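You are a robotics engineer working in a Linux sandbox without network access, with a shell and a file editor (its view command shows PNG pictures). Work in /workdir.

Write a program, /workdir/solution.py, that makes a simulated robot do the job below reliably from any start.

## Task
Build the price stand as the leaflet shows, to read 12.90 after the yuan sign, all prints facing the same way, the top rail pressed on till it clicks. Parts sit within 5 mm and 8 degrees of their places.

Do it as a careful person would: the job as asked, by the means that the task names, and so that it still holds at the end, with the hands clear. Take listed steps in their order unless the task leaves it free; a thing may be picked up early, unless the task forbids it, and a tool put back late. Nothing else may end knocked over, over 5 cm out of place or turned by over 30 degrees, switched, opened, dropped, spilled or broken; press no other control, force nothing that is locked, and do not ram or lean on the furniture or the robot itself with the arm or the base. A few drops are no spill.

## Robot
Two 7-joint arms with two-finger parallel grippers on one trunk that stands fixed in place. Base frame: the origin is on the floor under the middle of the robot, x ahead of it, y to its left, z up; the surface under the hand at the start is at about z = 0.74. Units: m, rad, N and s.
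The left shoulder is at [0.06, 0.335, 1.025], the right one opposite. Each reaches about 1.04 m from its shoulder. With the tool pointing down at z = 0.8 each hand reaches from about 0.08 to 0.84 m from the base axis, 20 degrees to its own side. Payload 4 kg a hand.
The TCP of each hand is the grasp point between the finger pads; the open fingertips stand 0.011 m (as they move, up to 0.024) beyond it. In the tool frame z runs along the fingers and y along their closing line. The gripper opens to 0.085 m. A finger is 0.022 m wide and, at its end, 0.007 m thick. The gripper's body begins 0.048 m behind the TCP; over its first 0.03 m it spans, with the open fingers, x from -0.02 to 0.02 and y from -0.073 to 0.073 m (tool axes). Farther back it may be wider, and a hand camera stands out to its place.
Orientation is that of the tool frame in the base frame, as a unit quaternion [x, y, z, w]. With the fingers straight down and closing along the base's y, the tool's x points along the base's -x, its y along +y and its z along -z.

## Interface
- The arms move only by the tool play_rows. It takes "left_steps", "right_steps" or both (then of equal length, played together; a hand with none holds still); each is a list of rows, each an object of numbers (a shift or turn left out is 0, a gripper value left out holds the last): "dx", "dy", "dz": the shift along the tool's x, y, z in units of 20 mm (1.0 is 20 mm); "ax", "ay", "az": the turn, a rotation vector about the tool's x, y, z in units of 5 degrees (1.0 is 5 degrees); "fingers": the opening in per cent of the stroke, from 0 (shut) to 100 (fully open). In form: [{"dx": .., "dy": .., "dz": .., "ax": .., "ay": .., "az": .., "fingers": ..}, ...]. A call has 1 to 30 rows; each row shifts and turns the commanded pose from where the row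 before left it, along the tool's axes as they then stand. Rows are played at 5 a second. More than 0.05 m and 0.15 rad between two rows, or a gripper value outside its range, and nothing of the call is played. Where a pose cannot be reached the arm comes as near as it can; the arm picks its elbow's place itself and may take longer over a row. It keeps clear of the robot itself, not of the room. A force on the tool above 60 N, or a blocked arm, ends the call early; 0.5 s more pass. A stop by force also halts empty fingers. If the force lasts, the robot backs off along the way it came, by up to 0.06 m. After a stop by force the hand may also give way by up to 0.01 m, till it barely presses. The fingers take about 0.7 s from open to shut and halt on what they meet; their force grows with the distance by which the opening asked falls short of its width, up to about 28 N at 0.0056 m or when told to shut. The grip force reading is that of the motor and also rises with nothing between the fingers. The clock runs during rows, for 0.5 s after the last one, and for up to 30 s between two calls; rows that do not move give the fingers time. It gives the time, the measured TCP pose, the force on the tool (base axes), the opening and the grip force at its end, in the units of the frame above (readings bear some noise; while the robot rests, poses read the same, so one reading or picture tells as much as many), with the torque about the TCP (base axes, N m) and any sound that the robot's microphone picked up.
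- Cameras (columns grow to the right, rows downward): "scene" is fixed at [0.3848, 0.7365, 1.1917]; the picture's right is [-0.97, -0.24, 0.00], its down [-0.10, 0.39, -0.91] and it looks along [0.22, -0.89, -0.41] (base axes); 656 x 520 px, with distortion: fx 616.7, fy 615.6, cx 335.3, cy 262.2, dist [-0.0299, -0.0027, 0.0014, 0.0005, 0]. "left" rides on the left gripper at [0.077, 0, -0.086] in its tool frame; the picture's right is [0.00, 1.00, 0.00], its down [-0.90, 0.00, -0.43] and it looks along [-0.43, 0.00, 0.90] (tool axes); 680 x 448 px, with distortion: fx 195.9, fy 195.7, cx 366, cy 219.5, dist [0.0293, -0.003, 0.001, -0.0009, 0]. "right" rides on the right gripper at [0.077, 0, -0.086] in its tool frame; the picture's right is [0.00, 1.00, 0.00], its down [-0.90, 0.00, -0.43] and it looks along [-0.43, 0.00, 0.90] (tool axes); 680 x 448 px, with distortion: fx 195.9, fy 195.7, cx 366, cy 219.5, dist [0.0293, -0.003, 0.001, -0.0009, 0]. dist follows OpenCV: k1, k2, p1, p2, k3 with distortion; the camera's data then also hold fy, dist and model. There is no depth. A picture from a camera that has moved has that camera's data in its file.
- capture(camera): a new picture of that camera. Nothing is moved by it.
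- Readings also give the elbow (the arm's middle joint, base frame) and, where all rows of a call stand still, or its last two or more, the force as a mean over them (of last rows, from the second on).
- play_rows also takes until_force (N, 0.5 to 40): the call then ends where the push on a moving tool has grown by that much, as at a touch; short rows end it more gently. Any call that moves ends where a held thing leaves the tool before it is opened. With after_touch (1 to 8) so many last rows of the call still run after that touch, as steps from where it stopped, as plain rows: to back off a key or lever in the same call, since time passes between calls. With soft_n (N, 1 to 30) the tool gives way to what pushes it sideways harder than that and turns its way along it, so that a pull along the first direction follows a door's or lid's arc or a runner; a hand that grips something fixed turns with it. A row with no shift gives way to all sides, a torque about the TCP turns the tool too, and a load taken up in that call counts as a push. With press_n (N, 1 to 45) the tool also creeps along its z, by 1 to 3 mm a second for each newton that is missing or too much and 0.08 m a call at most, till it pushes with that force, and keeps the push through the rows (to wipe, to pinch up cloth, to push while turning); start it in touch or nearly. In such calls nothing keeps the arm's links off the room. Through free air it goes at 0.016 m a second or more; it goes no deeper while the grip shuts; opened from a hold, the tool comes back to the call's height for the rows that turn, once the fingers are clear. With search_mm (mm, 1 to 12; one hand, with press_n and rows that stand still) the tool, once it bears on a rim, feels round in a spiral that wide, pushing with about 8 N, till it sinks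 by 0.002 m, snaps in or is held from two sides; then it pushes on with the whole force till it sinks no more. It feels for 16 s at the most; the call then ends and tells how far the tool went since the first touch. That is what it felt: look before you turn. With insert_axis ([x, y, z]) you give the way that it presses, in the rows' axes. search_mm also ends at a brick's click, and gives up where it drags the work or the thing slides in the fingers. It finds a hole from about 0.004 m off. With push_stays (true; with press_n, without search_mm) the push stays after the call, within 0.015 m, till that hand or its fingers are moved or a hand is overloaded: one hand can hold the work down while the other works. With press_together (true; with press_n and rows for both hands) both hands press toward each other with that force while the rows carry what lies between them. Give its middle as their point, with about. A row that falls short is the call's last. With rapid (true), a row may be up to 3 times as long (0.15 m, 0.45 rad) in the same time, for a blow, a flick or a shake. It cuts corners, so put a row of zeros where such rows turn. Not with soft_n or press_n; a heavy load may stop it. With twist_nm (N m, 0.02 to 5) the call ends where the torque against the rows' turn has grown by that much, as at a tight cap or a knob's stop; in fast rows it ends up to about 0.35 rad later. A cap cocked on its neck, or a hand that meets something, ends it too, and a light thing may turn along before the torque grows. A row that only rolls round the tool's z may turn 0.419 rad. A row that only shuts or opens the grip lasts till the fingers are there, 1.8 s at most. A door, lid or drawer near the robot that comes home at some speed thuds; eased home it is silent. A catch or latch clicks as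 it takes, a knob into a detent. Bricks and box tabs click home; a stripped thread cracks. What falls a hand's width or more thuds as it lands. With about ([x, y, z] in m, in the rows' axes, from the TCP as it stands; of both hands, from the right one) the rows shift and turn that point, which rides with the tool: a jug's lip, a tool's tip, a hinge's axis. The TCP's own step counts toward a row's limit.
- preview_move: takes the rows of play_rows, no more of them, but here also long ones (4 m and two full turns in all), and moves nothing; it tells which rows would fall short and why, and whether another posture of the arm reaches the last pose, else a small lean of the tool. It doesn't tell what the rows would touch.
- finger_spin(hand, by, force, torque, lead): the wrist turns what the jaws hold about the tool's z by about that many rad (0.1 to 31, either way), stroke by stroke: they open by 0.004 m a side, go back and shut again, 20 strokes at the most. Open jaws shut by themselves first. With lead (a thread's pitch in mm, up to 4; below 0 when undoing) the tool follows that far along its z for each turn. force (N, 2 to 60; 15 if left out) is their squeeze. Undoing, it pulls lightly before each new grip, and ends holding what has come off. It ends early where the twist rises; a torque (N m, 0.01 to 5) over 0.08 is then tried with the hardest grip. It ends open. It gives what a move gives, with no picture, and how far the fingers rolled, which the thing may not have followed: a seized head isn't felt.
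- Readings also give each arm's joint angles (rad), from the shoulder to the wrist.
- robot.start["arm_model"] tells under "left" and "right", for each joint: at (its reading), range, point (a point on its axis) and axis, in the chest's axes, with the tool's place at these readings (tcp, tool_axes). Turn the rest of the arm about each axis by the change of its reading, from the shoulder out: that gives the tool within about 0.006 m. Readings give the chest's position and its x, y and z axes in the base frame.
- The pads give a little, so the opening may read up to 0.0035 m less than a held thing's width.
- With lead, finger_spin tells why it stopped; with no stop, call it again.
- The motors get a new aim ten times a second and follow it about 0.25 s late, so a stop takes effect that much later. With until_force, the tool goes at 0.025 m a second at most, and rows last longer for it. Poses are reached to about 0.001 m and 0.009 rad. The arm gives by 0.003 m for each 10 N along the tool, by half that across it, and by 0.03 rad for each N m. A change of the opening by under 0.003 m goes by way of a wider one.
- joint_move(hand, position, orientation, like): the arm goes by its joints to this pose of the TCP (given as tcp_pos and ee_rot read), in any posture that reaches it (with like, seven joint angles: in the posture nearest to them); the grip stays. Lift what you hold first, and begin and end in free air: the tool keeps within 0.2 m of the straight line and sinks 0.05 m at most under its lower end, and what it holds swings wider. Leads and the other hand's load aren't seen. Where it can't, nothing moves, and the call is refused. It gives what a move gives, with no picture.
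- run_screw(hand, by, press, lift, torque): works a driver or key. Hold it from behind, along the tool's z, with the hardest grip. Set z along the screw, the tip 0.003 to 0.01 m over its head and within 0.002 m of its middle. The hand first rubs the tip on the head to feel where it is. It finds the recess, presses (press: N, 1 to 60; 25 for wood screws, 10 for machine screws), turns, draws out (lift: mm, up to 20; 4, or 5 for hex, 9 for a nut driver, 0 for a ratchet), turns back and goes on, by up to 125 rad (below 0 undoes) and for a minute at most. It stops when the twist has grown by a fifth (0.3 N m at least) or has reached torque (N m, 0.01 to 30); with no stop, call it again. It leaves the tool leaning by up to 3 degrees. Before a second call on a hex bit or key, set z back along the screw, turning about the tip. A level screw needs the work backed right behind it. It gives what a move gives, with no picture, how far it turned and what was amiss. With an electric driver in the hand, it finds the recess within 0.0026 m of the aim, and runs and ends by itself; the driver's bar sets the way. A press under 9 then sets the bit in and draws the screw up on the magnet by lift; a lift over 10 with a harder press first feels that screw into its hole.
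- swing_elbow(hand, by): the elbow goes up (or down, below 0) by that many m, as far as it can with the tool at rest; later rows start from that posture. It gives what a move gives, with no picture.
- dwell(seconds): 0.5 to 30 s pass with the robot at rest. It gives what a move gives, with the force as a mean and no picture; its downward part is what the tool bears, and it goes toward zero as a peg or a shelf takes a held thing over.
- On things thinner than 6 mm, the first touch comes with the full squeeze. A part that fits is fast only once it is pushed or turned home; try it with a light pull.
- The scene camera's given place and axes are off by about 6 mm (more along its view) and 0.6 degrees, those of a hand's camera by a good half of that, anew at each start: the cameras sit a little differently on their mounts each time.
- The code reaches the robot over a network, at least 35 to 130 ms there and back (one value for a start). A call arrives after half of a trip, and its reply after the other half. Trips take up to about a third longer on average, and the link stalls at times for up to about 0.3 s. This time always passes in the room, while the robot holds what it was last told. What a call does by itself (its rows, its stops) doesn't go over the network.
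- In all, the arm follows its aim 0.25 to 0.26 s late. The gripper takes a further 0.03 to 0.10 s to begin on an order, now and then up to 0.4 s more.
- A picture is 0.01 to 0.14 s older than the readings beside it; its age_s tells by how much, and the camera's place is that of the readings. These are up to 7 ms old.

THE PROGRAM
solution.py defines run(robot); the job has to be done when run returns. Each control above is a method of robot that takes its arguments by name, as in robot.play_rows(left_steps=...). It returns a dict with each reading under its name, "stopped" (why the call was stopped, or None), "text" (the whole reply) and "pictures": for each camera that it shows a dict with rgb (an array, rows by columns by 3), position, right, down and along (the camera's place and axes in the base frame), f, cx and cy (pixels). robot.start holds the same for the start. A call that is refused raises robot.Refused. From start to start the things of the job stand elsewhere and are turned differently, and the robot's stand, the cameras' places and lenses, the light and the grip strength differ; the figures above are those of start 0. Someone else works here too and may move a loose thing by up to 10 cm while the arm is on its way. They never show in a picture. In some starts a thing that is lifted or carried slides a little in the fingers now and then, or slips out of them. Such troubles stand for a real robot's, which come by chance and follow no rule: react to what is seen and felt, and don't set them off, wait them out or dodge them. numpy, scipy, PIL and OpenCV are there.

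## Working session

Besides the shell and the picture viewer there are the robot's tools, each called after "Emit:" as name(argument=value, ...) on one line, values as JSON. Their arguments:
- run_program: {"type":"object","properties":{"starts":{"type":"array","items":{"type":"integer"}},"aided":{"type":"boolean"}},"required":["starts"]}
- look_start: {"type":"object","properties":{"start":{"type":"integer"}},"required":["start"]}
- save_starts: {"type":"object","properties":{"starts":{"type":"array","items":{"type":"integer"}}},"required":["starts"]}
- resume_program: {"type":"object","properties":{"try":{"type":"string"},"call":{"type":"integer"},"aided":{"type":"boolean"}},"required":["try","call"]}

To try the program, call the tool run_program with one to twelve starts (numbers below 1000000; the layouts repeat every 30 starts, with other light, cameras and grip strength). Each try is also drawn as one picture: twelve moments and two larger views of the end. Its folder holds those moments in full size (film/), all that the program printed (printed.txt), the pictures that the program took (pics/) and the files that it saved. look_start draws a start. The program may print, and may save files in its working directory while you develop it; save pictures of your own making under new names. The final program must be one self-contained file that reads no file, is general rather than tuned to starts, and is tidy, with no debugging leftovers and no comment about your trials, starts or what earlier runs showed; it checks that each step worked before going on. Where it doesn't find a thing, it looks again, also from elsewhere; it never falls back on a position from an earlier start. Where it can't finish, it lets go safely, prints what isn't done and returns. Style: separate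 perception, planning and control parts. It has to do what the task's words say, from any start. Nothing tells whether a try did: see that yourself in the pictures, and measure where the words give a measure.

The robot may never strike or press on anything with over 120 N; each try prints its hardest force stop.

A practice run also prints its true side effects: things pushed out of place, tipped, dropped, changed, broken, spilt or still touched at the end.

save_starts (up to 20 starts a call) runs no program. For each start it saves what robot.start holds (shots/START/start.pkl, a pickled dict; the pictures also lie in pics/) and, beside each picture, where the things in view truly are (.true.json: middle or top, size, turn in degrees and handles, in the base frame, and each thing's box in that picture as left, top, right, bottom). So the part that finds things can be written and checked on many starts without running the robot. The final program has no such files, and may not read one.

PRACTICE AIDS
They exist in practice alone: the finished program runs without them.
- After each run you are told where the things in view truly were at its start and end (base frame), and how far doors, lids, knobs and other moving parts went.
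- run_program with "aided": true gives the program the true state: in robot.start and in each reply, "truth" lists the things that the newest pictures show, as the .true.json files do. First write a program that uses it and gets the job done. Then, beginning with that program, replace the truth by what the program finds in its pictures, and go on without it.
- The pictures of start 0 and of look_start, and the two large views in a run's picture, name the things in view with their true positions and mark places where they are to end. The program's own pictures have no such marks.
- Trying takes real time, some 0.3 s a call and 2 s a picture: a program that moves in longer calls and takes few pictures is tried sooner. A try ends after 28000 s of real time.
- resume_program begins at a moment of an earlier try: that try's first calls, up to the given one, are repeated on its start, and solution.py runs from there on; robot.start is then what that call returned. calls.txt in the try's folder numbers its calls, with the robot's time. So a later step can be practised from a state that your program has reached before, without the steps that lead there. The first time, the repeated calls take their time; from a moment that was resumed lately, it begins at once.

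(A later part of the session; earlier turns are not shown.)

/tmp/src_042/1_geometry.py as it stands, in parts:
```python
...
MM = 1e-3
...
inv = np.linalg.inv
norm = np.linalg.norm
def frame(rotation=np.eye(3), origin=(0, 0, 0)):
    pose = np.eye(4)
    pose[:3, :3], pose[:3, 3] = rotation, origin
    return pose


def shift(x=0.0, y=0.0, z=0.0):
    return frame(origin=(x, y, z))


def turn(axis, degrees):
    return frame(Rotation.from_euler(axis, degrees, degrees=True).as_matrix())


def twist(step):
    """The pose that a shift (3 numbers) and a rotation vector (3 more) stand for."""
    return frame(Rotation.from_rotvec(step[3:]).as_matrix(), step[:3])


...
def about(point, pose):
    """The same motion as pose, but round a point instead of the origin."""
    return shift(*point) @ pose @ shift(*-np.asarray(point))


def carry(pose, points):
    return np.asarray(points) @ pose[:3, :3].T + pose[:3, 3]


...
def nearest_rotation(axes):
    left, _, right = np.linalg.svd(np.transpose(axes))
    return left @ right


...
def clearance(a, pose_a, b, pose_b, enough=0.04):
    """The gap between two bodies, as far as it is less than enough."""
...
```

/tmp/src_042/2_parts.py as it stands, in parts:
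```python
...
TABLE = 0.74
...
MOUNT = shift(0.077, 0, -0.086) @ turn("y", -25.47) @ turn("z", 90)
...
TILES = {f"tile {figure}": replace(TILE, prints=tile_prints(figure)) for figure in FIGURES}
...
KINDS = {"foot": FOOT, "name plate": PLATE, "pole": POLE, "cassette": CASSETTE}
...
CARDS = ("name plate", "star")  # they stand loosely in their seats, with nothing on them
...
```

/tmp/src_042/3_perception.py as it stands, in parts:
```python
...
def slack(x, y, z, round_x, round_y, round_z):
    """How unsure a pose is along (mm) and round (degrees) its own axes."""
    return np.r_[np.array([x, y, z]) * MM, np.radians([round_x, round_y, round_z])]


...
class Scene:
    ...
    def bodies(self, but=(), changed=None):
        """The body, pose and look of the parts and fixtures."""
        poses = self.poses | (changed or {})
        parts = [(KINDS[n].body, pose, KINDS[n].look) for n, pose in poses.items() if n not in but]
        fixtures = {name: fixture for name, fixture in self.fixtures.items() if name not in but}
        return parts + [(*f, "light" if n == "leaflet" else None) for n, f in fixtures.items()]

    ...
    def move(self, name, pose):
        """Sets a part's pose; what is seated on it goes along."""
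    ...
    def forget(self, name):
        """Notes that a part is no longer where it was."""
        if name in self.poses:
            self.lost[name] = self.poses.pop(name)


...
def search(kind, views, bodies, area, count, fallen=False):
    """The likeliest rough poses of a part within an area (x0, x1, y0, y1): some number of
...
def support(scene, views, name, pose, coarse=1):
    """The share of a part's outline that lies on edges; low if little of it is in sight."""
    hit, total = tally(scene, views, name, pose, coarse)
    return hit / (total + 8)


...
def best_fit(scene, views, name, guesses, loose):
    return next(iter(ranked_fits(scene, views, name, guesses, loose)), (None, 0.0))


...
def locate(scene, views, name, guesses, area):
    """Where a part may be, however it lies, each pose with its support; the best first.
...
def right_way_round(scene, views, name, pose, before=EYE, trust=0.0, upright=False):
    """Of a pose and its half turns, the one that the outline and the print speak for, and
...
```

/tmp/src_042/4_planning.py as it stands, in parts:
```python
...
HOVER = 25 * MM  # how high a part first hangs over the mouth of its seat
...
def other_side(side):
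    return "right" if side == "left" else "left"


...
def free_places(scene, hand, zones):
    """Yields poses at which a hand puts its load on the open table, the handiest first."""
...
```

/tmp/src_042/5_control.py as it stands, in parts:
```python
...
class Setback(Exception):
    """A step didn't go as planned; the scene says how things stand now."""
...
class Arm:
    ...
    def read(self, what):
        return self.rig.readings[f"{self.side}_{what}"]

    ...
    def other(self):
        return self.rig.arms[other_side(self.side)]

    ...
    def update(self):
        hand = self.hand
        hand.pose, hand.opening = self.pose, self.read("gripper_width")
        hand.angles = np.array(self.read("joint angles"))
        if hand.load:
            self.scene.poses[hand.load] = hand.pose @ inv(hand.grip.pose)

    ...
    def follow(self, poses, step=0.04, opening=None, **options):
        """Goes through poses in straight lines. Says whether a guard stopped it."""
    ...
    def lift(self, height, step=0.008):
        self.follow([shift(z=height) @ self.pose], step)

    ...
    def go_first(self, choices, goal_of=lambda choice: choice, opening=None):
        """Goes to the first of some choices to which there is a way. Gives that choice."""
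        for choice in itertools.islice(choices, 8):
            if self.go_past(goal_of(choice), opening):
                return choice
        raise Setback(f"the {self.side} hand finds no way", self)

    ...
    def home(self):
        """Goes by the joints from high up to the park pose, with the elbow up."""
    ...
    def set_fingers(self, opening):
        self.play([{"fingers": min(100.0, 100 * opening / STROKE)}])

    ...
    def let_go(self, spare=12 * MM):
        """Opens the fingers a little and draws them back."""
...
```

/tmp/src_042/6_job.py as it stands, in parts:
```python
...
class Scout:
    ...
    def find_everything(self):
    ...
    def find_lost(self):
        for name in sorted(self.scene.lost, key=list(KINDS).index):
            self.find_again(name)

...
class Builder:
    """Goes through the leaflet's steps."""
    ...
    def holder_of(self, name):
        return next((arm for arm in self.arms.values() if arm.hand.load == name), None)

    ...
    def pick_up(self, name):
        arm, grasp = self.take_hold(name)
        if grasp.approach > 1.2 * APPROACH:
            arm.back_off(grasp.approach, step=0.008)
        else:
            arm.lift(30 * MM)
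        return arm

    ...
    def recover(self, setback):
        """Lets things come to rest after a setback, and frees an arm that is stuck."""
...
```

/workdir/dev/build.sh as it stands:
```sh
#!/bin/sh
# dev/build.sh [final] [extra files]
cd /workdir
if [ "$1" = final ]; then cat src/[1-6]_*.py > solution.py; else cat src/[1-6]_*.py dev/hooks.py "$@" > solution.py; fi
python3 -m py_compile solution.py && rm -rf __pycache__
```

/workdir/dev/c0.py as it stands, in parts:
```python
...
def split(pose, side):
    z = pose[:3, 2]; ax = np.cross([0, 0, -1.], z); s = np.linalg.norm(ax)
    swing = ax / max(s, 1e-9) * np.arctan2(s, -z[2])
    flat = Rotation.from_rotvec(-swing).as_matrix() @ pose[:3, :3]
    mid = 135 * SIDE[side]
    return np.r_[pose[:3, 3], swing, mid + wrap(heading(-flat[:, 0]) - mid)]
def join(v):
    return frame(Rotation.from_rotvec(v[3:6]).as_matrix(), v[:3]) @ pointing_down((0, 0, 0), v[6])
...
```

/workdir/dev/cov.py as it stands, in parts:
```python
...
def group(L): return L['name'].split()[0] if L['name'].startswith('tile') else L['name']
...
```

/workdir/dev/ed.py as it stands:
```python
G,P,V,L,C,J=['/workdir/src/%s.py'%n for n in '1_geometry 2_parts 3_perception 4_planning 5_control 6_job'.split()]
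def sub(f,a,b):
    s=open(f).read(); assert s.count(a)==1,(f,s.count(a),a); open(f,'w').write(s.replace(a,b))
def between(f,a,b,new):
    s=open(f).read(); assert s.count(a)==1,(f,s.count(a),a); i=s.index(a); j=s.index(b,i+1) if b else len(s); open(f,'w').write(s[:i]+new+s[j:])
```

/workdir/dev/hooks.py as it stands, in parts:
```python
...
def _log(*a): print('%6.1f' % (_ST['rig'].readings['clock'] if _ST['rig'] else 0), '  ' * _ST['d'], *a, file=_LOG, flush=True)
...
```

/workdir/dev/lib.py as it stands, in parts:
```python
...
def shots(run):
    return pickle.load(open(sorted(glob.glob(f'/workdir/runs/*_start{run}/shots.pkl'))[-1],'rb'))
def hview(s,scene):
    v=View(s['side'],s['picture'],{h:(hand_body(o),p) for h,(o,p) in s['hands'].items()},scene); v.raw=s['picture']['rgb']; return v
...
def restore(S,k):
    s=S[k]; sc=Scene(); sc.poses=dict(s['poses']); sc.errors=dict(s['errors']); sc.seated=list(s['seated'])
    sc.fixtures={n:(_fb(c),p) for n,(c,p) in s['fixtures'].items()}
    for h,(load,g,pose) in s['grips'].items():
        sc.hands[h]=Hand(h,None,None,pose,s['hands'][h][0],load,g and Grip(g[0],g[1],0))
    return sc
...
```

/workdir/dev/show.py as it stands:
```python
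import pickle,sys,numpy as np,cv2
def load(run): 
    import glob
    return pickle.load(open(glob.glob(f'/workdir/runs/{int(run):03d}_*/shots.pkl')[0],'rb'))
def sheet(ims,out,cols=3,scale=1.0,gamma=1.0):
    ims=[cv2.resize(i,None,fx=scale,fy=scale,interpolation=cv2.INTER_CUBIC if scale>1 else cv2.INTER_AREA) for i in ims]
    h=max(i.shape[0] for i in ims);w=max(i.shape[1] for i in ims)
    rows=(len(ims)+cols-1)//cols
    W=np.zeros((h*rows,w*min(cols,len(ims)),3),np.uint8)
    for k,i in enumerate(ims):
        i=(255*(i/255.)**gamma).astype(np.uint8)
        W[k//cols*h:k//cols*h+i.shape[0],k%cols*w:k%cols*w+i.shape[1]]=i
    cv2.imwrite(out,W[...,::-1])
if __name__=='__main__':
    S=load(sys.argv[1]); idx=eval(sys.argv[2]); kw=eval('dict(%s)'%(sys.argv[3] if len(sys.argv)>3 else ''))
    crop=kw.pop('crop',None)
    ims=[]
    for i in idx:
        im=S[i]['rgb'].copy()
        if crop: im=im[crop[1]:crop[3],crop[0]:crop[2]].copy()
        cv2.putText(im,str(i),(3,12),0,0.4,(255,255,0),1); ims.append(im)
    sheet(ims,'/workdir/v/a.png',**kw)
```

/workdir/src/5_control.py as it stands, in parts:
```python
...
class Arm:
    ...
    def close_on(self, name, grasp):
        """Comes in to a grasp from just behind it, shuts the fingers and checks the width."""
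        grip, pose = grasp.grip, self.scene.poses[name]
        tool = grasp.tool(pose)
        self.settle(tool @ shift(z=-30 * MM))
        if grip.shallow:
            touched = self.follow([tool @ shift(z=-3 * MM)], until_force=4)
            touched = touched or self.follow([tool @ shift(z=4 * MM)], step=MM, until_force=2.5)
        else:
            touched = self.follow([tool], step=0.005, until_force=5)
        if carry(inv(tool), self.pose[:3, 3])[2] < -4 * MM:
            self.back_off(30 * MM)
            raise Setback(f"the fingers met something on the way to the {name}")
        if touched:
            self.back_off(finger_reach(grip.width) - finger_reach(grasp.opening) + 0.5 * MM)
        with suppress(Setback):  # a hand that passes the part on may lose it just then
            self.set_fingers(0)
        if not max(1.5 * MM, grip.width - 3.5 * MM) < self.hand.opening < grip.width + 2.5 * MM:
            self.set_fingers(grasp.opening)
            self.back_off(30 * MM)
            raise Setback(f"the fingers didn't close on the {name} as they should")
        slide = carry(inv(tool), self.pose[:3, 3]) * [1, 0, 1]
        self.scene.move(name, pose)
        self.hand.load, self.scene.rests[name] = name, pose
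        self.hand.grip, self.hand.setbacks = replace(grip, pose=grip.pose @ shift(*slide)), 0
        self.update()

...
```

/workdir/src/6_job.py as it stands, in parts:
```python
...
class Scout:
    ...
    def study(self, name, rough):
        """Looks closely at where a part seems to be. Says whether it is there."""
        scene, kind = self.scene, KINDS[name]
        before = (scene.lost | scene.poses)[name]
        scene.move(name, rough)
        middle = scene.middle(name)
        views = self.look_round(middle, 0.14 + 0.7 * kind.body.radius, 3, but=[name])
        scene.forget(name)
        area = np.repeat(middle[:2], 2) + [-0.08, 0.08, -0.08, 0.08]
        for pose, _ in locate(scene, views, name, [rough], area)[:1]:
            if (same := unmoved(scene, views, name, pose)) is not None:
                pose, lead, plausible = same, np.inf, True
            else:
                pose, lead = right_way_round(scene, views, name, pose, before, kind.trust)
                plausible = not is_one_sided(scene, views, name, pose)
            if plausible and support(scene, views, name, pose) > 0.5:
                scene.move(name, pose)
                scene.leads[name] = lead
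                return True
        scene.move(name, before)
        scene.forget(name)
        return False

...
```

```bash
cd /workdir && sed -n 478,765p src/3_perception.py
```

```text
                slope[:, block[view.side, "camera"]] = -leverage(view.pose, points, normals)
            rows.append(np.c_[slope, offsets, weights][np.isfinite(offsets)])
        rows = np.concatenate(rows)
        slope, offsets, weights = rows[:, :-2], rows[:, -2], rows[:, -1]
        drift = np.concatenate([untwist(inv(unknown[name][0]) @ now[name]) for name in unknown])
        step = np.zeros(len(prior))
        for scale in (0.6, 0.3, 0.2, 0.2):
            trust = slope.T * weights / (1 + ((offsets - slope @ step) / (scale * reach)) ** 2)
            step = np.linalg.solve(trust @ slope + np.diag(prior), trust @ offsets - prior * drift)
        now = {name: now[name] @ twist(step[block[name]]) for name in unknown}
        scene.errors |= {key: now[key] for key in scene.errors if calibrate}
    return {name: now[name] for name in guesses}


def tally(scene, views, name, pose, coarse=1):
    """How much of a part's outline lies on edges in the views, and how much is in sight."""
    hit, total, others = 0.0, 0.0, scene.bodies(but=[name])
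    for view in views:
        _, normals, offsets, weights = match_edges(view, KINDS[name], pose, others, 2 * coarse)
        blur = coarse * np.hypot(0.55, 0.6 * MM * norm(normals, axis=1))
        hit += weights @ np.exp(-0.5 * np.nan_to_num(offsets / blur, nan=9) ** 2)
        total += weights.sum()
    return hit, total


def support(scene, views, name, pose, coarse=1):
    """The share of a part's outline that lies on edges; low if little of it is in sight."""
    hit, total = tally(scene, views, name, pose, coarse)
    return hit / (total + 8)


def surplus(scene, views, name, pose, coarse=1):
    """By how much the outline that lies on edges outweighs that which doesn't."""
    hit, total = tally(scene, views, name, pose, coarse)
    return hit - total / 2


def slid(scene, views, name, pose):
    """A loose part's pose, shifted along one of its sides if its ends then fit clearly better."""
    if name not in LOOSE_PARTS:
        return pose
    steps = itertools.product(LOOSE_PARTS[name], np.arange(-0.11, 0.11, 0.005))
    poses = [pose @ shift(*axis * step) for axis, step in steps if abs(step) > 6 * MM]
    rated = [surplus(scene, views, name, other, 2) for other in poses]
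    better = max(rated) > max(surplus(scene, views, name, pose, 2), 0) + 3
    return poses[np.argmax(rated)] if better else pose


def is_gone(scene, views, name, pose):
    """Whether too little of the outline that should be in sight is seen."""
    hit, total = tally(scene, views, name, pose)
    return hit < (0.15 if KINDS[name].look == "light" else SURE) * total - 3


def is_there(scene, views, name, pose):
    """Whether enough of a part's outline is seen; the sides of light parts show faintly."""
    return support(scene, views, name, pose) > (0.44 if KINDS[name].look == "light" else 0.55)


def is_one_sided(scene, views, name, pose):
    """Whether the edges found for a part nearly all face one way, as a thing's rim would."""
    pull, total, others = 0.0, 0.0, scene.bodies(but=[name])
    for view in views:
        _, normals, offsets, weights = match_edges(view, KINDS[name], pose, others, 2)
        hits = weights * (abs(offsets) < 1)
        pull, total = pull + norm(hits @ unit(normals)), total + hits.sum()
    return pull > 0.85 * total


def print_match(scene, views, kind, pose, but):
    """How much better a part's prints explain the views than blank faces would; each
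    well-seen view adds about 1 if they are there and about -1 if not."""
    total = 0.0
    for view, mark in itertools.product(views, kind.prints):
        points, eye = carry(pose, mark.points), view.pose[:3, 3]
        facing = -dot(unit(points.mean(0) - eye), pose[:3, :3] @ mark.normal)
        pixels, _, seen = view.project(points)
        if facing < 0.2 or not seen.any():
            continue
        for planes, _ in in_the_way(scene.bodies(but=[but]) + view.hands, eye, points - eye):
            seen &= first_hit(planes, eye, points - eye) > 1
        if seen.mean() > 0.4:
            values = strength(sample(view.rgb, pixels[None, seen])[0], mark.look)
            ink = mark.ink[seen] - mark.ink[seen].mean()
            if ink.std() > 0.3 * mark.ink.std() and ink @ values > 0:
                likeness = np.corrcoef(ink, values)[0, 1]
                depth = min(ink @ values / (ink @ ink), 1)
                total += 3 * facing * seen.mean() * likeness**2 * depth
            total -= 0.4 * facing * seen.mean()
    return total


def ranked_fits(scene, views, name, guesses, loose, coarse=1):
    """The poses to which some guesses lead, each with its support, the best first."""
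    reaches = coarse * np.array([6, 4, 2.5, 2])
    poses = [fit(scene, views, {name: (guess, loose)}, reaches)[name] for guess in guesses]
    rated = [(pose, support(scene, views, name, pose, coarse)) for pose in poses]
    return sorted(rated, key=lambda pair: -pair[1])


def best_fit(scene, views, name, guesses, loose):
    return next(iter(ranked_fits(scene, views, name, guesses, loose)), (None, 0.0))


def jolted_fit(scene, views, name, guesses):
    """As best_fit for a loose part, which is then jolted to get it off wrong edges nearby."""
    rng, middle = np.random.default_rng(0), KINDS[name].body.middle
    pose, share = best_fit(scene, views, name, guesses, LOOSE)
    for _ in range(4):
        jolts = rng.normal(size=(16, 6)) * slack(3, 3, 5, 6, 6, 10)
        guesses = [pose, *(pose @ about(middle, twist(jolt)) for jolt in jolts)]
        pose, share = best_fit(scene, views, name, guesses, LOOSE)
    return pose, share


def locate(scene, views, name, guesses, area):
    """Where a part may be, however it lies, each pose with its support; the best first.
    Places that only share its colour are blotted out for the next round of the search."""
    kind, bodies = KINDS[name], scene.bodies()
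    if name == "foot":
        guesses = guesses + search(kind, views, bodies, area, 4)
        return ranked_fits(scene, views, name, guesses, resting_slack(name, EYE))
    blots = [(*scene.fixtures[thing], kind.look) for thing in ("leaflet", "neighbours")]
    found = []
    for _ in range(3):
        rough = search(kind, views, bodies + blots, area, 4, fallen=True)
        fits = ranked_fits(scene, views, name, guesses + rough, LOOSE)
        found += [(pose, share) for pose, share in fits if has_room(kind.body, pose, bodies)]
        if not rough or any(share > 0.55 for _, share in found):
            break
        guesses = []
        blots += [(BLOT, shift(*carry(pose, kind.body.middle)), kind.look) for pose in rough]
    if kind.look == "light" and "foot" in scene.poses and all(share < 0.55 for _, share in found):
        rough = search_on_foot(kind, views, bodies, scene.poses["foot"], 5)
        pose, share = jolted_fit(scene, views, name, rough)
        if abs(clearance(kind.body, pose, *scene.body("foot"))) < 3 * MM:
            found.append((pose, share))
    return sorted(found, key=lambda pair: -pair[1])


def has_room(body, pose, others):
    """Whether a body at a pose is out of the table, and its middle out of other bodies."""
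    middle = carry(pose, [body.middle])
    depth = -min(other.distance(carry(inv(place), middle))[0] for other, place, _ in others)
    return max(depth, sunk(body, pose)) < 3 * MM


def sunk(body, pose):
    """How much deeper a body would be in the table than an error of sight explains."""
    return max(0.0, TABLE - 3 * MM - carry(pose, body.corners)[..., 2].min())


def right_way_round(scene, views, name, pose, before=EYE, trust=0.0, upright=False):
    """Of a pose and its half turns, the one that the outline and the print speak for, and
    its lead over the next. With some trust, its left and right are still as they were before."""
    kind, rated = KINDS[name], []
    flips = turned_over(kind.waist or kind.body.middle[2])
    for flip in flips[:2] if upright or name == "foot" else flips:
        if not any(np.allclose(flip, seen @ twin) for _, _, seen in rated for twin in kind.twins):
            turned, share = best_fit(scene, views, name, [pose @ flip], resting_slack(name, pose))
            score = 10 * share + print_match(scene, views, kind, turned, name)
            score += trust * before[:3, 0] @ turned[:3, 0] / 2 - sunk(kind.body, turned) / (2 * MM)
            rated.append((score, turned, flip))
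    rated.sort(key=lambda entry: -entry[0])
    return rated[0][1], rated[0][0] - rated[1][0] if len(rated) > 1 else np.inf


def unmoved(scene, views, name, pose):
    """If a part found at a pose just stands where it was gripped or let go, that pose,
    turned as it was; else None."""
    rest, middle = scene.rests.get(name), KINDS[name].body.middle
    if rest is None or not scene.is_oriented(name):
        return None
    again, share = best_fit(scene, views, name, [rest], resting_slack(name, rest))
    near = norm(carry(again, middle) - carry(pose, middle)) < 8 * MM and gap(again, rest)[1] < 10
    return again if near and share > support(scene, views, name, pose) - 0.1 else None


def is_upright(pose):
    return pose[2, 2] > 0.99


def leanings(name, pose):
    """A pose, and for a card in a shallow slot, that pose leant forward and back."""
    return [pose @ turn("x", lean) for lean in ((0, -6, 6) if name in CARDS else (0,))]


def resting_slack(name, pose):
    if name == "foot":
        return slack(10, 10, 0.5, 0.05, 0.05, 5)
    if name == "top rail" and is_upright(pose):
        return slack(10, 10, 2, 1, 1, 5)
    return STANDING if is_upright(pose) else slack(3, 3, 3, 3, 3, 3)


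def read_tiles(scene, views):
    """Renames and turns the tiles after the figures on them. Gives the names of those for
    which another reading is nearly as good."""
    names, flips = list(TILES), (EYE, turn("z", 180))
    poses = np.array([scene.poses[name] @ flips for name in names])
    scores = np.zeros((len(names), len(names), 2))
    for row, column, flip in np.ndindex(scores.shape):
        kind, pose = TILES[names[column]], poses[row, flip]
        scores[row, column, flip] = print_match(scene, views, kind, pose, names[row])
    rows, columns = linear_sum_assignment(-scores.max(2))
    chosen = scores[rows, columns]
    scene.poses |= zip([names[column] for column in columns], poses[rows, chosen.argmax(1)])
    losses = chosen.max(1)[:, None] - scores.max(2)[:, columns]
    leads = np.minimum(np.ptp(chosen, axis=1), (losses + losses.T + np.eye(len(names))).min(1))
    return [names[column] for column in columns[leads < 0.25]]


def take_stock(scene, views):
    """Finds all the parts in views of the whole table, and the cameras' errors with them.
    Gives the names of those that aren't surely found."""
    scene.poses, scene.fixtures = {}, {}
    groups = (["foot"], ["cassette"], list(TILES), ["star"], ["top rail"], ["name plate"], ["pole"])
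    for names in groups:
        name, rough = names[0], "cassette" not in scene.poses
        kind, loose = KINDS[name], resting_slack(name, EYE)
        found = search(kind, views, scene.bodies(), stock_area(scene, name), len(names) + 5)
        rated = ranked_fits(scene, views, name, found, loose, 2 if rough else 1)
        poses = np.array([pose for pose, _ in rated]).reshape(-1, 4, 4)
        scene.poses |= zip(names, poses[apart(poses[:, :3, 3], 0.03, len(names))])
        if names[-1] not in scene.poses:
            return [name for name in KINDS if name not in scene.poses]
        if rough or name in TILES:
            _refit_all(scene, views, (8, 5, 3) if rough else (3, 2))
        if name not in TILES:
            turned = right_way_round(scene, views, name, scene.poses[name], upright=True)
            scene.poses[name], scene.leads[name] = turned
        _add_fixtures(scene)
        if name == "top rail":
            scene.fixtures["leaflet"] = find_leaflet(scene, views)
    for name in [name for name in TILES if not is_there(scene, views, name, scene.poses[name])]:
        headings = [scene.poses[name] @ turn("z", angle) for angle in range(0, 180, 20)]
        scene.poses[name], _ = best_fit(scene, views, name, headings, STANDING)
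    _refit_all(scene, views, (3, 2))
    unsure = read_tiles(scene, views)
    _add_fixtures(scene)
    return unsure + [name for name in KINDS if not is_there(scene, views, name, scene.poses[name])]


def find_leaflet(scene, views):
    """The leaflet's body and pose, from where the views agree on its coloured drawings."""
    field, bench = ColourField("vivid", views, scene.bodies()), scene.fixtures["wall"][1]
    along, up = np.mgrid[-0.42:0.42:0.008, 0.02:0.24:0.008]
    points = np.stack([0.45 * up, along, 0.89 * up], -1)
    places = itertools.product(np.arange(-0.04, 0.2, 0.008), range(-12, 13, 4))
    poses = [bench @ shift(x, -0.25) @ turn("z", yaw) for x, yaw in places]
    amounts = np.array([(field(carry(pose, points)) ** 4).sum(1).cumsum() for pose in poses])
    best = amounts[:, -1].argmax()
    ends = np.interp(np.array([0.03, 0.97]) * amounts[best, -1], amounts[best], along[:, 0])
    return leaflet_body(*ends / MM + [-30, 85]), poses[best]


def stock_area(scene, name):
    """Where a part is to be looked for at first."""
    if name in TILES:
        x, y, _ = scene.poses["cassette"][:3, 3]
        return TABLE_AREA[0], x + 0.05, TABLE_AREA[2], y - 0.15
    if name in HOLDERS:
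        rack, pose = scene.fixtures["right rack" if name == "star" else "left rack"]
        return np.sort(carry(pose, [rack.low, rack.high])[:, :2].T).ravel()
    return TABLE_AREA


def stood(name, pose):
    """A pose set level and at the height at which the part stands at first."""
    if len(KINDS[name].floors) > 1:
        return pose
    return shift(*pose[:2, 3], KINDS[name].floors[0]) @ turn("z", heading(pose[:3, 0]))


def _add_fixtures(scene):
    if TILES.keys() <= scene.poses.keys():
        scene.fixtures |= bench_fixtures(scene.poses["cassette"], [scene.poses[n] for n in TILES])
    for name in HOLDERS.keys() & scene.poses.keys():
        scene.fixtures[f"holder of {name}"] = HOLDERS[name], scene.poses[name]


def _refit_all(scene, views, reaches):
    """Fits all the parts found so far, and the cameras."""
    _add_fixtures(scene)
    guesses = {n: (stood(n, pose), resting_slack(n, EYE)) for n, pose in scene.poses.items()}
    scene.poses |= fit(scene, views, guesses, reaches, calibrate=True)
```

```bash
cd /workdir && grep -n "^CARDS\|^LOOSE\|^STANDING\|^SEATED" -A1 src/*.py | cut -c1-170; grep -n "^def clearance\|^def about\|^def twist\|^def room\|^def slack\|    def bodies\|^def gap" -A10 src/*.py | cut -d- -f3- | cut -c1-130; grep -n "^STAR" -A8 src/2_parts.py; grep -n "def star_body" -A16 src/2_parts.py | tail -12; python3 - <<'E'
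import re,glob,numpy as np
from scipy.spatial.transform import Rotation as R
for f in sorted(glob.glob('/workdir/runs/0[234]*_start*/log.txt')):
    o=[]
    for l in open(f):
        m=re.search(r'way round (tile \S+|name plate|star) \[([\d, ]+)\] \(([^|]+)\|([^)]+)\)',l)
        if m:
            M=R.from_euler('xyz',[float(x) for x in m.group(4).split()],degrees=True).as_matrix()
            if abs(M[2,1])>.95: o.append('%s %.1f/%.1f z%s'%(m.group(1)[-5:],np.degrees(np.arcsin(M[2,0])),np.degrees(np.arcsin(M[2,2])),m.group(3).split()[2]))
    if o and f[14:17]>='028': print(f[14:26],' | '.join(o))
E
```

```text
src/2_parts.py:299:CARDS = ("name plate", "star")  # they stand loosely in their seats, with nothing on them
src/2_parts.py-300-
--
src/3_perception.py:12:LOOSE_PARTS = {"foot": (X, Y), "top rail": (X,)}  # and the ways in which a slide shows least
src/3_perception.py-13-BLOT = Body([box(-50, 50, -50, 50, -5, 5)], 50 * MM)
--
src/3_perception.py:23:STANDING = slack(10, 10, 0.5, 1, 0.3, 5)
src/3_perception.py:24:SEATED = slack(1, 1, 3, 2, 1, 1)
src/3_perception.py:25:LOOSE = slack(10, 10, 10, 10, 10, 10)
src/3_perception.py-26-ERROR_SLACK = {"arm": slack(1.5, 1.5, 1, 0.01, 0.01, 0.1), "camera": slack(3, 3, 3, 0.4, 0.4, 0.4)}
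src/1_geometry.py:42:def twist(step):
    """The pose that a shift (3 numbers) and a rotation vector (3 more) stand for."""
    return frame(Rotation.from_rotvec(step[3:]).as_matrix(), step[:3])


def untwist(pose):
    return np.r_[pose[:3, 3], Rotation.from_matrix(pose[:3, :3]).as_rotvec()]


src/1_geometry.py:51:def about(point, pose):
    """The same motion as pose, but round a point instead of the origin."""
    return shift(*point) @ pose @ shift(*-np.asarray(point))


def carry(pose, points):
    return np.asarray(points) @ pose[:3, :3].T + pose[:3, 3]


src/1_geometry.py:60:def gap(a, b):
    """Distance (m) and angle (degrees) between two poses."""
    step = untwist(inv(a) @ b)
    return norm(step[:3]), np.degrees(norm(step[3:]))


def heading(vector):
    return np.degrees(np.arctan2(vector[1], vector[0]))


def compass(degrees):

src/1_geometry.py:198:def clearance(a, pose_a, b, pose_b, enough=0.04):
    """The gap between two bodies, as far as it is less than enough."""
    least = enough
    for one, two, relative in ((a, b, inv(pose_b) @ pose_a), (b, a, inv(pose_a) @ pose_b)):
        if norm(carry(relative, one.middle) - two.middle) > one.radius + two.radius + enough:
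            break
        points = carry(relative, one.skin)
        points = points[((points > two.low - enough) & (points < two.high + enough)).all(1)]
        if len(points):
            least = min(least, two.distance(points).min())
    return least

src/3_perception.py:18:def slack(x, y, z, round_x, round_y, round_z):
    """How unsure a pose is along (mm) and round (degrees) its own axes."""
    return np.r_[np.array([x, y, z]) * MM, np.radians([round_x, round_y, round_z])]


STANDING = slack(10, 10, 0.5, 1, 0.3, 5)
SEATED = slack(1, 1, 3, 2, 1, 1)
LOOSE = slack(10, 10, 10, 10, 10, 10)
ERROR_SLACK = {"arm": slack(1.5, 1.5, 1, 0.01, 0.01, 0.1), "camera": slack(3, 3, 3, 0.4, 0.4, 0.4)}



src/3_perception.py:88:    def bodies(self, but=(), changed=None):
        """The body, pose and look of the parts and fixtures."""
        poses = self.poses | (changed or {})
        parts = [(KINDS[n].body, pose, KINDS[n].look) for n, pose in poses.items() if n not in but]
        fixtures = {name: fixture for name, fixture in self.fixtures.items() if name not in but}
        return parts + [(*f, "light" if n == "leaflet" else None) for n, f in fixtures.items()]

    def seat(self, name):
        """Where a part is to end."""
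        taker, place = SEATS[name]
        return (self.lost | self.poses)[taker] @ place

src/4_planning.py:97:def room(bodies, others):
    """The least gap between two lists of bodies with their poses."""
    return min((clearance(*a[:2], *b[:2]) for a in bodies for b in others), default=0.04)


def are_apart(bodies, others, least):
    """Whether two lists of bodies with their poses leave at least some gap."""
    enough = max(least, 0) + MM
    return all(clearance(*a[:2], *b[:2], enough) > least for a in bodies for b in others)


259:STAR = Kind(
260-    body=star_body(),
261-    look="vivid",
262-    grips=grips((0, 0, 44), -Z, Y, 4)
263-    + pinches((-15, 15, -2, 2, 0, 16), (X,))
264-    + pinches((-38, 38, -2, 2, 0, 70), (Y,), cost=0.5),
265-    prints=(Print(shift(y=-2 * MM), (-48, 49, 12, 76), [arc(0, 46, 31, 19)], 12, "red", 0.6),),
266-    depth=12 * MM,
267-    waist=46 * MM,
149-    points = [[(0, 46), rim(k - 1, 0.82), rim(k, 1), rim(k + 1, 0.82)] for k in range(0, 28, 2)]
150-    return Body([prism(point, -2, 2) for point in points] + [box(-15, 15, -2, 2, 0, 27)])
151-
152-
153-FACE_UP = turn("x", -90)
154-
155-
156-@dataclass(frozen=True, eq=False)
157-class Kind:
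158-    body: Body
159-    look: str
160-    grips: list
029_start440 plate -0.5/10.3 z743.3 | plate -0.3/0.6 z742.5 | plate 0.1/1.1 z743.2 | plate 0.1/-0.2 z743.5 | plate 0.1/-0.6 z743.4 | plate -0.2/-0.3 z742.8
030_start421 plate 0.1/-0.9 z742.8 | plate 0.5/0.4 z742.1 | plate 0.2/-0.3 z742.7 | plate 0.1/-0.8 z742.9
030_start428 plate 0.4/3.1 z743.6 | plate 0.0/0.1 z743.2
030_start433 plate -6.8/0.3 z766.8
034_start475 plate 0.0/0.3 z743.0 | plate -0.0/0.3 z743.3 | ile 9 -0.8/-0.2 z744.1
035_start480  yuan -0.2/0.2 z743.2
035_start482 ile 1 -3.8/-0.1 z744.1 | ile 1 3.5/0.0 z743.4 | star -0.8/-5.7 z751.1
035_start486 plate 0.2/-0.8 z742.8 | plate 0.1/-0.9 z742.8 | plate 0.0/-0.5 z743.0 | plate 0.0/1.1 z742.7 | star -0.0/0.1 z743.4
037_start488 star 11.7/13.6 z746.6
037_start499 ile 2 0.2/2.8 z742.2 | ile 0 3.8/-0.2 z750.6 | star -0.6/-6.0 z751.7
044_start482 ile 2 1.0/-0.6 z744.5 | plate -0.1/1.0 z742.7 | plate -0.2/1.1 z742.2
044_start486 ile 2 -5.2/0.3 z743.8 | ile 2 -2.6/0.6 z743.2 | ile 2 -1.6/-0.1 z743.7 | plate -0.2/1.1 z742.8 | plate -0.5/0.2 z742.8
044_start524 ile 2 3.0/0.1 z741.4 | ile 2 0.6/2.0 z743.1 | plate -0.2/1.2 z742.9 | plate -0.2/1.2 z742.7
```

```bash
cd /workdir && sed -n 296,303p src/2_parts.py; grep -n "^TABLE\b\|^TABLE \|^TABLE," src/*.py; grep -n "def bench_fixtures" -A22 src/*.py | cut -d- -f3- | cut -c1-130; python3 - <<'E'
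exec(open('/workdir/dev/ed.py').read())
sub(V,'''SEATED = slack(1, 1, 3, 2, 1, 1)
''','''SEATED = slack(1, 1, 3, 2, 1, 1)
LYING_FLAT = slack(3, 2, 3, 0.1, 3, 0.1)
''')
sub(V,'''def is_upright(pose):
''','''def laid_flat(scene, views, name, pose):
    """A fallen card's or tile's pose, set flat on the table if it has nothing to lean on."""
    if name not in THIN_PARTS or abs(pose[2, 1]) < 0.97:
        return pose
    body, up = KINDS[name].body, pose[:3, 1] * np.sign(pose[2, 1])
    middle = carry(pose, body.middle)
    levelled = about(middle, twist(np.r_[0, 0, 0, np.cross(up, Z)])) @ pose
    flat = shift(z=TABLE + body.high[1] - middle[2]) @ levelled
    if any(clearance(body, flat, *other[:2]) < MM for other in scene.bodies(but=[name])):
        return pose
    flat, share = best_fit(scene, views, name, [flat], LYING_FLAT)
    return flat if share > max(0.55, support(scene, views, name, pose) - 0.2) else pose


def is_upright(pose):
''')
sub(V,'''        return slack(10, 10, 2, 1, 1, 5)
''','''        return slack(10, 10, 2, 1, 1, 5)
    if name in THIN_PARTS and abs(pose[2, 1]) > 0.9999:
        return LYING_FLAT
''')
sub(P,'''with nothing on them
''','''with nothing on them
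THIN_PARTS = (*CARDS, *TILES)
''')
sub(J,'''        for pose, _ in locate(scene, views, name, [rough], area)[:1]:
''','''        for pose, _ in locate(scene, views, name, [rough], area)[:1]:
            pose = laid_flat(scene, views, name, pose)
''')
E
cat > dev/t_flat.py <<'E'
import sys,re
exec(open('/workdir/dev/lib.py').read())
tilt=lambda p:'%.1f/%.1f z%.1f'%(np.degrees(np.arcsin(p[2,0])),np.degrees(np.arcsin(p[2,2])),p[2,3]*1000)
for d in sorted(sum([glob.glob('/workdir/runs/%s_start*'%r) for r in sys.argv[1:]],[])):
    try: L=open(d+'/log.txt').read().split('\n')
    except Exception: continue
    S=None
    for l in L:
        m=re.search(r'way round (tile \S+|name plate|star) \[([\d, ]+)\] \(([^|]+)\|([^)]+)\)',l)
        if not m: continue
        p=frame(Rotation.from_euler('xyz',[float(x) for x in m.group(4).split()],degrees=True).as_matrix(),[float(x)*MM for x in m.group(3).split()])
        if abs(p[2,1])<.9: continue
        try: S=S or pickle.load(open(d+'/shots.pkl','rb'))
        except Exception: break
        n,ks=m.group(1),[int(x) for x in m.group(2).split(',')]
        sc=restore(S,ks[-1]); V=[hview(S[k],sc) for k in ks]; sc.poses.pop(n,None)
        q=laid_flat(sc,V,n,p); t=S[ks[-1]]['truth'].get(n)
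        print(d[-12:],n[-5:],tilt(p),'%.2f'%support(sc,V,n,p),'->','same' if q is p else tilt(q)+' %.2f'%support(sc,V,n,q)+' moved %.1f'%(1000*norm((carry(q,KINDS[n].body.middle)-carry(p,KINDS[n].body.middle))[:2])))
E
timeout 500 python3 dev/t_flat.py 029 030 031 033 034 035 036 037 044
```

```text
    "star": ("top rail", shift(z=12 * MM)),
}

CARDS = ("name plate", "star")  # they stand loosely in their seats, with nothing on them

# The holders in which parts stand on the racks, in the part's axes.
HOLDERS = {
    "name plate": Body([box(-64, 64, -6, 6, 0, 9)]),
src/2_parts.py:7:TABLE = 0.74
src/2_parts.py:315:def bench_fixtures(cassette, tiles):
    """The racks and what else stands round them, from where the cassette and tiles stand."""
    bench = shift(*cassette[:2, 3], TABLE)
    places = np.array([carry(inv(bench), tile[:3, 3]) for tile in tiles]) / MM
    (near, right, _), (far, left, _) = places.min(0), places.max(0)
    shapes = {
        "left rack": [box(-216, 31, -114, 111, -5, 6)],
        "right rack": [box(near - 27, far + 28, right - 46, left + 33, -5, 6)],
        "peg": [box(-8, 8, -8, 8, 0, 34)],
        "neighbours": [box(-200, 400, 180, 700, -5, 6), box(-190, 400, 195, 700, 0, 100)],
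        "wall": [box(-700, 500, -1000, -835, -5, 900)],
    }
    return {name: (Body(solids, spacing=10 * MM), bench) for name, solids in shapes.items()}


029_start440 plate -0.5/10.3 z743.3 0.75 -> same
029_start440 plate -0.3/0.6 z742.5 0.70 -> -0.0/0.0 z742.7 0.70 moved 0.1
029_start440 plate 0.1/1.1 z743.2 0.65 -> 0.0/0.0 z743.4 0.66 moved 0.2
029_start440 plate 0.1/-0.2 z743.5 0.69 -> same
029_start440 plate 0.1/-0.6 z743.4 0.77 -> 0.0/-0.0 z743.2 0.74 moved 0.0
029_start440 plate -0.2/-0.3 z742.8 0.72 -> -0.1/-0.0 z742.8 0.72 moved 0.1
030_start421 plate 0.1/-0.9 z742.8 0.66 -> 0.0/-0.0 z742.5 0.68 moved 0.0
030_start421 plate 0.5/0.4 z742.1 0.75 -> 0.1/0.0 z742.3 0.74 moved 0.1
030_start421 plate 0.2/-0.3 z742.7 0.72 -> 0.0/-0.0 z742.6 0.73 moved 0.1
030_start421 plate 0.1/-0.8 z742.9 0.80 -> 0.0/-0.1 z742.7 0.79 moved 0.1
030_start428 plate 0.4/3.1 z743.6 0.82 -> same
030_start428 plate 0.0/0.1 z743.2 0.70 -> 0.0/0.0 z743.3 0.70 moved 0.1
030_start433 plate -6.8/0.3 z766.8 0.74 -> same
034_start475 plate 0.0/0.3 z743.0 0.72 -> 0.0/0.0 z743.1 0.71 moved 0.1
034_start475 plate -0.0/0.3 z743.3 0.70 -> -0.0/0.0 z743.3 0.70 moved 0.0
034_start475 ile 9 -0.8/-0.2 z744.1 0.54 -> same
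035_start480  yuan -0.2/0.2 z743.2 0.65 -> -0.0/0.0 z743.3 0.65 moved 0.0
035_start482 ile 1 -3.8/-0.1 z744.1 0.66 -> -0.0/-0.0 z744.2 0.60 moved 0.3
035_start482 ile 1 3.5/0.0 z743.4 0.56 -> 0.0/0.0 z744.0 0.58 moved 0.1
035_start482 star -0.8/-5.7 z751.1 0.83 -> same
035_start486 plate 0.2/-0.8 z742.8 0.76 -> 0.0/-0.1 z742.6 0.74 moved 0.0
035_start486 plate 0.1/-0.9 z742.8 0.79 -> 0.0/-0.1 z742.6 0.75 moved 0.1
035_start486 plate 0.0/-0.5 z743.0 0.77 -> -0.0/-0.0 z742.9 0.75 moved 0.0
035_start486 plate 0.0/1.1 z742.7 0.71 -> -0.0/0.0 z743.0 0.71 moved 0.1
035_start486 star -0.0/0.1 z743.4 0.81 -> -0.0/0.0 z743.4 0.81 moved 0.0
036_start495 star 0.1/-21.0 z770.9 0.75 -> same
037_start488 star 11.9/14.5 z746.7 0.69 -> same
037_start488 star 12.2/14.2 z746.7 0.78 -> same
037_start488 star 11.7/13.6 z746.6 0.74 -> same
037_start488 star 12.9/12.7 z747.1 0.76 -> same
037_start488 star 13.4/12.9 z746.8 0.73 -> same
037_start488 star 13.6/12.5 z747.3 0.74 -> same
037_start499 ile 2 0.2/2.8 z742.2 0.65 -> 0.0/0.0 z743.7 0.57 moved 0.2
037_start499 ile 0 3.8/-0.2 z750.6 0.62 -> same
037_start499 star -0.6/-6.0 z751.7 0.75 -> same
044_start482 ile 2 1.0/-0.6 z744.5 0.54 -> 0.0/-0.0 z743.9 0.59 moved 0.1
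044_start482 plate -0.1/1.0 z742.7 0.80 -> -0.0/0.1 z743.0 0.77 moved 0.1
044_start482 plate -0.2/1.1 z742.2 0.79 -> -0.0/0.1 z742.6 0.76 moved 0.1
044_start486 ile 2 -5.2/0.3 z743.8 0.65 -> same
044_start486 ile 2 -2.6/0.6 z743.2 0.64 -> -0.0/0.0 z743.8 0.61 moved 0.2
044_start486 ile 2 -1.6/-0.1 z743.7 0.60 -> -0.0/-0.0 z743.5 0.60 moved 0.1
044_start486 plate -0.2/1.1 z742.8 0.68 -> -0.0/0.0 z743.1 0.67 moved 0.1
044_start486 plate -0.5/0.2 z742.8 0.71 -> -0.1/-0.0 z743.0 0.71 moved 0.0
044_start524 ile 2 3.0/0.1 z741.4 0.25 -> same
044_start524 ile 2 0.6/2.0 z743.1 0.63 -> -0.0/0.0 z743.8 0.61 moved 0.1
044_start524 plate -0.2/1.2 z742.9 0.77 -> -0.0/0.1 z743.3 0.75 moved 0.1
044_start524 plate -0.2/1.2 z742.7 0.81 -> -0.0/0.1 z743.1 0.78 moved 0.1
```

```bash
cd /workdir && python3 - <<'E'
exec(open('/workdir/dev/ed.py').read())
sub(J,'''            pose = laid_flat(scene, views, name, pose)
''','')
sub(J,'''> 0.5:
                scene.move(name, pose)
''','''> 0.5:
                scene.move(name, laid_flat(scene, views, name, pose))
''')
sub(V,'share > max(0.55, support(scene, views, name, pose) - 0.2) else','share > support(scene, views, name, pose) - 0.2 else')
s=open('/workdir/dev/t_flat.py').read()
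s+='''        if q is p and abs(p[2,1])>.97:
            b=KINDS[n].body; up=p[:3,1]*np.sign(p[2,1]); mid=carry(p,b.middle); fl=shift(z=TABLE+b.high[1]-mid[2])@about(mid,twist(np.r_[0,0,0,np.cross(up,Z)]))@p
            cl=sorted((round(1000*clearance(b,fl,*o[:2]),1),k) for k,o in zip([x for x in sc.poses if x!=n]+list(sc.fixtures),sc.bodies(but=[n])))[:2]
            print('      WHY',cl,'%.2f'%best_fit(sc,V,n,[fl],LYING_FLAT)[1],ks)
'''
open('/workdir/dev/t_flat.py','w').write(s)
E
timeout 500 python3 dev/t_flat.py 029 030 034 035 037 044 | grep -B1 "WHY" | grep -v "^--"
```

```text
029_start440 plate -0.5/10.3 z743.3 0.75 -> same
      WHY [(np.float64(-5.0), 'left rack'), (np.float64(16.5), 'holder of name plate')] 0.63 [18, 19, 20]
029_start440 plate 0.1/-0.2 z743.5 0.69 -> same
      WHY [(np.float64(0.1), 'foot'), (np.float64(1.0), 'left rack')] 0.69 [39, 40, 41]
030_start428 plate 0.4/3.1 z743.6 0.82 -> same
      WHY [(np.float64(0.8), 'foot'), (40.0, 'cassette')] 0.82 [34, 35, 36]
030_start433 plate -6.8/0.3 z766.8 0.74 -> same
      WHY [(np.float64(-3.9), 'foot'), (40.0, 'cassette')] 0.24 [22, 23, 24]
035_start482 star -0.8/-5.7 z751.1 0.83 -> same
      WHY [(np.float64(-5.0), 'right rack'), (np.float64(1.9), 'holder of tile 0')] 0.60 [112, 113, 114]
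037_start499 ile 0 3.8/-0.2 z750.6 0.62 -> same
      WHY [(np.float64(-5.0), 'right rack'), (np.float64(0.9), 'holder of tile 0')] 0.00 [86, 87, 88]
037_start499 star -0.6/-6.0 z751.7 0.75 -> same
      WHY [(np.float64(-5.0), 'right rack'), (np.float64(2.1), 'holder of tile 5')] 0.57 [126, 127, 128]
```

```bash
cd /workdir && python3 - <<'E'
exec(open('/workdir/dev/lib.py').read())
import json
from PIL import Image
S=pickle.load(open('/workdir/runs/044_start524/shots.pkl','rb'))
d='/workdir/runs/042_start524'
L=[l.split() for l in open(d+'/calls.txt')]
pics=[f for f in sorted(glob.glob(d+'/pics/*.png')) if '/000_' not in f]
caps=[l for l in L if l[3]=='capture']
tilt=lambda p:'%.1f/%.1f z%.1f'%(np.degrees(np.arcsin(p[2,0])),np.degrees(np.arcsin(p[2,2])),p[2,3]*1000)
def shot(f):
    j=json.load(open(f[:-4]+'.json')); side='left' if 'left' in f else 'right'
    pic=dict([s for s in S if s['side']==side][0]['picture']); pic.update({a:j[a] for a in ('right','down','along','position')}); pic['rgb']=np.array(Image.open(f).convert('RGB'))
    T=frame(nearest_rotation([j[a] for a in ('right','down','along')]),j['position'])@inv(MOUNT)
    return dict(S[0],side=side,picture=pic,hands={side:(0.0,T),other_side(side):(0.0,shift(0,2,2))})
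for i,c in enumerate(caps):
    if c[1] in ('390.3','435.4','482.4','564.3','608.2'):
        sc=restore(S,14)
        for n in list(sc.poses):
            if n in ('tile 2','foot','cassette','pole','name plate','tile yuan','tile 1'): sc.poses.pop(n)
        V=[hview(shot(f),sc) for f in pics[i-3:i]]
        p,s=locate(sc,V,'tile 2',[],np.array([.56,.72,-.16,0]))[0]
        p,_=right_way_round(sc,V,'tile 2',p)
        q=laid_flat(sc,V,'tile 2',p)
        print(c[1],tilt(p),'%.2f'%support(sc,V,'tile 2',p),'->',tilt(q),'%.2f'%support(sc,V,'tile 2',q))
E
```

```text
390.3 5.7/0.6 z744.4 0.64 -> 0.0/0.0 z744.7 0.47
435.4 3.0/0.5 z743.7 0.68 -> 0.0/0.0 z744.2 0.65
482.4 -4.8/-0.1 z744.4 0.65 -> -0.0/0.0 z743.5 0.59
564.3 6.7/0.1 z745.4 0.56 -> 0.0/-0.0 z745.0 0.46
608.2 2.2/0.7 z744.0 0.63 -> -0.0/0.0 z744.0 0.63
```

```bash
cd /workdir && grep -n "^SURE\|^FAINT\|SURE, FAINT\|FAINT, SURE" src/*.py; python3 - <<'E'
exec(open('/workdir/dev/ed.py').read())
sub(V,'pose) - 0.2 else pose','pose) - 0.25 else pose')
E
cat > dev/flat.py <<'E'

# ---------------- development only: repeated pick-ups of flat parts ----------------
def _flat(self):
    for arm in self.arms.values(): arm.home()
    self.scout.find_everything(); rng = np.random.default_rng(1)
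    for name, count in (('tile 2', 13), ('name plate', 4)):
        for k in range(count):
            try:
                self.scout.find_lost()
                p = self.scene.poses[name]; flat = not is_upright(p)
                _log('TRY', name, 'tilt %.1f %.1f z %.1f' % (np.degrees(np.arcsin(p[2, 0])), np.degrees(np.arcsin(p[2, 2])), p[2, 3] * 1000))
                arm = self.holder_of(name) or self.pick_up(name)
                if flat:
                    _log('RESULT ok', name, 'level %.1f' % np.degrees(np.arcsin(arm.pose[2, 1])))
                    spin = about(self.scene.middle(name), turn('z', (-1) ** k * rng.uniform(15, 40)))
                    arm.follow([spin @ arm.pose])
                    arm.follow([shift(z=-27 * MM) @ arm.pose], step=0.005, until_force=3); arm.let_go(); self.scene.forget(name); self.scene.rests.pop(name, None)
                else:
                    tool = arm.go_first(free_places(self.scene, arm.hand, []), lambda tool: shift(z=2 * HOVER) @ tool)
                    arm.follow([shift(z=12 * MM) @ tool @ turn('x', 14)], step=0.01)
                    arm.hand.load = None; self.scene.forget(name); arm.set_fingers(0.04); arm.lift(0.05)
            except Setback as e:
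                _log('RESULT fail', name, e); self.misses[name].clear(); self.recover(e)
    raise Setback('pick-up test only')
Builder.build = _flat
E
sh dev/build.sh dev/flat.py
```

```text
src/3_perception.py:14:SURE = 0.35  # the support from which a fit is believed
src/3_perception.py:15:FAINT = 0.25  # the support from which it is worth going on with
```

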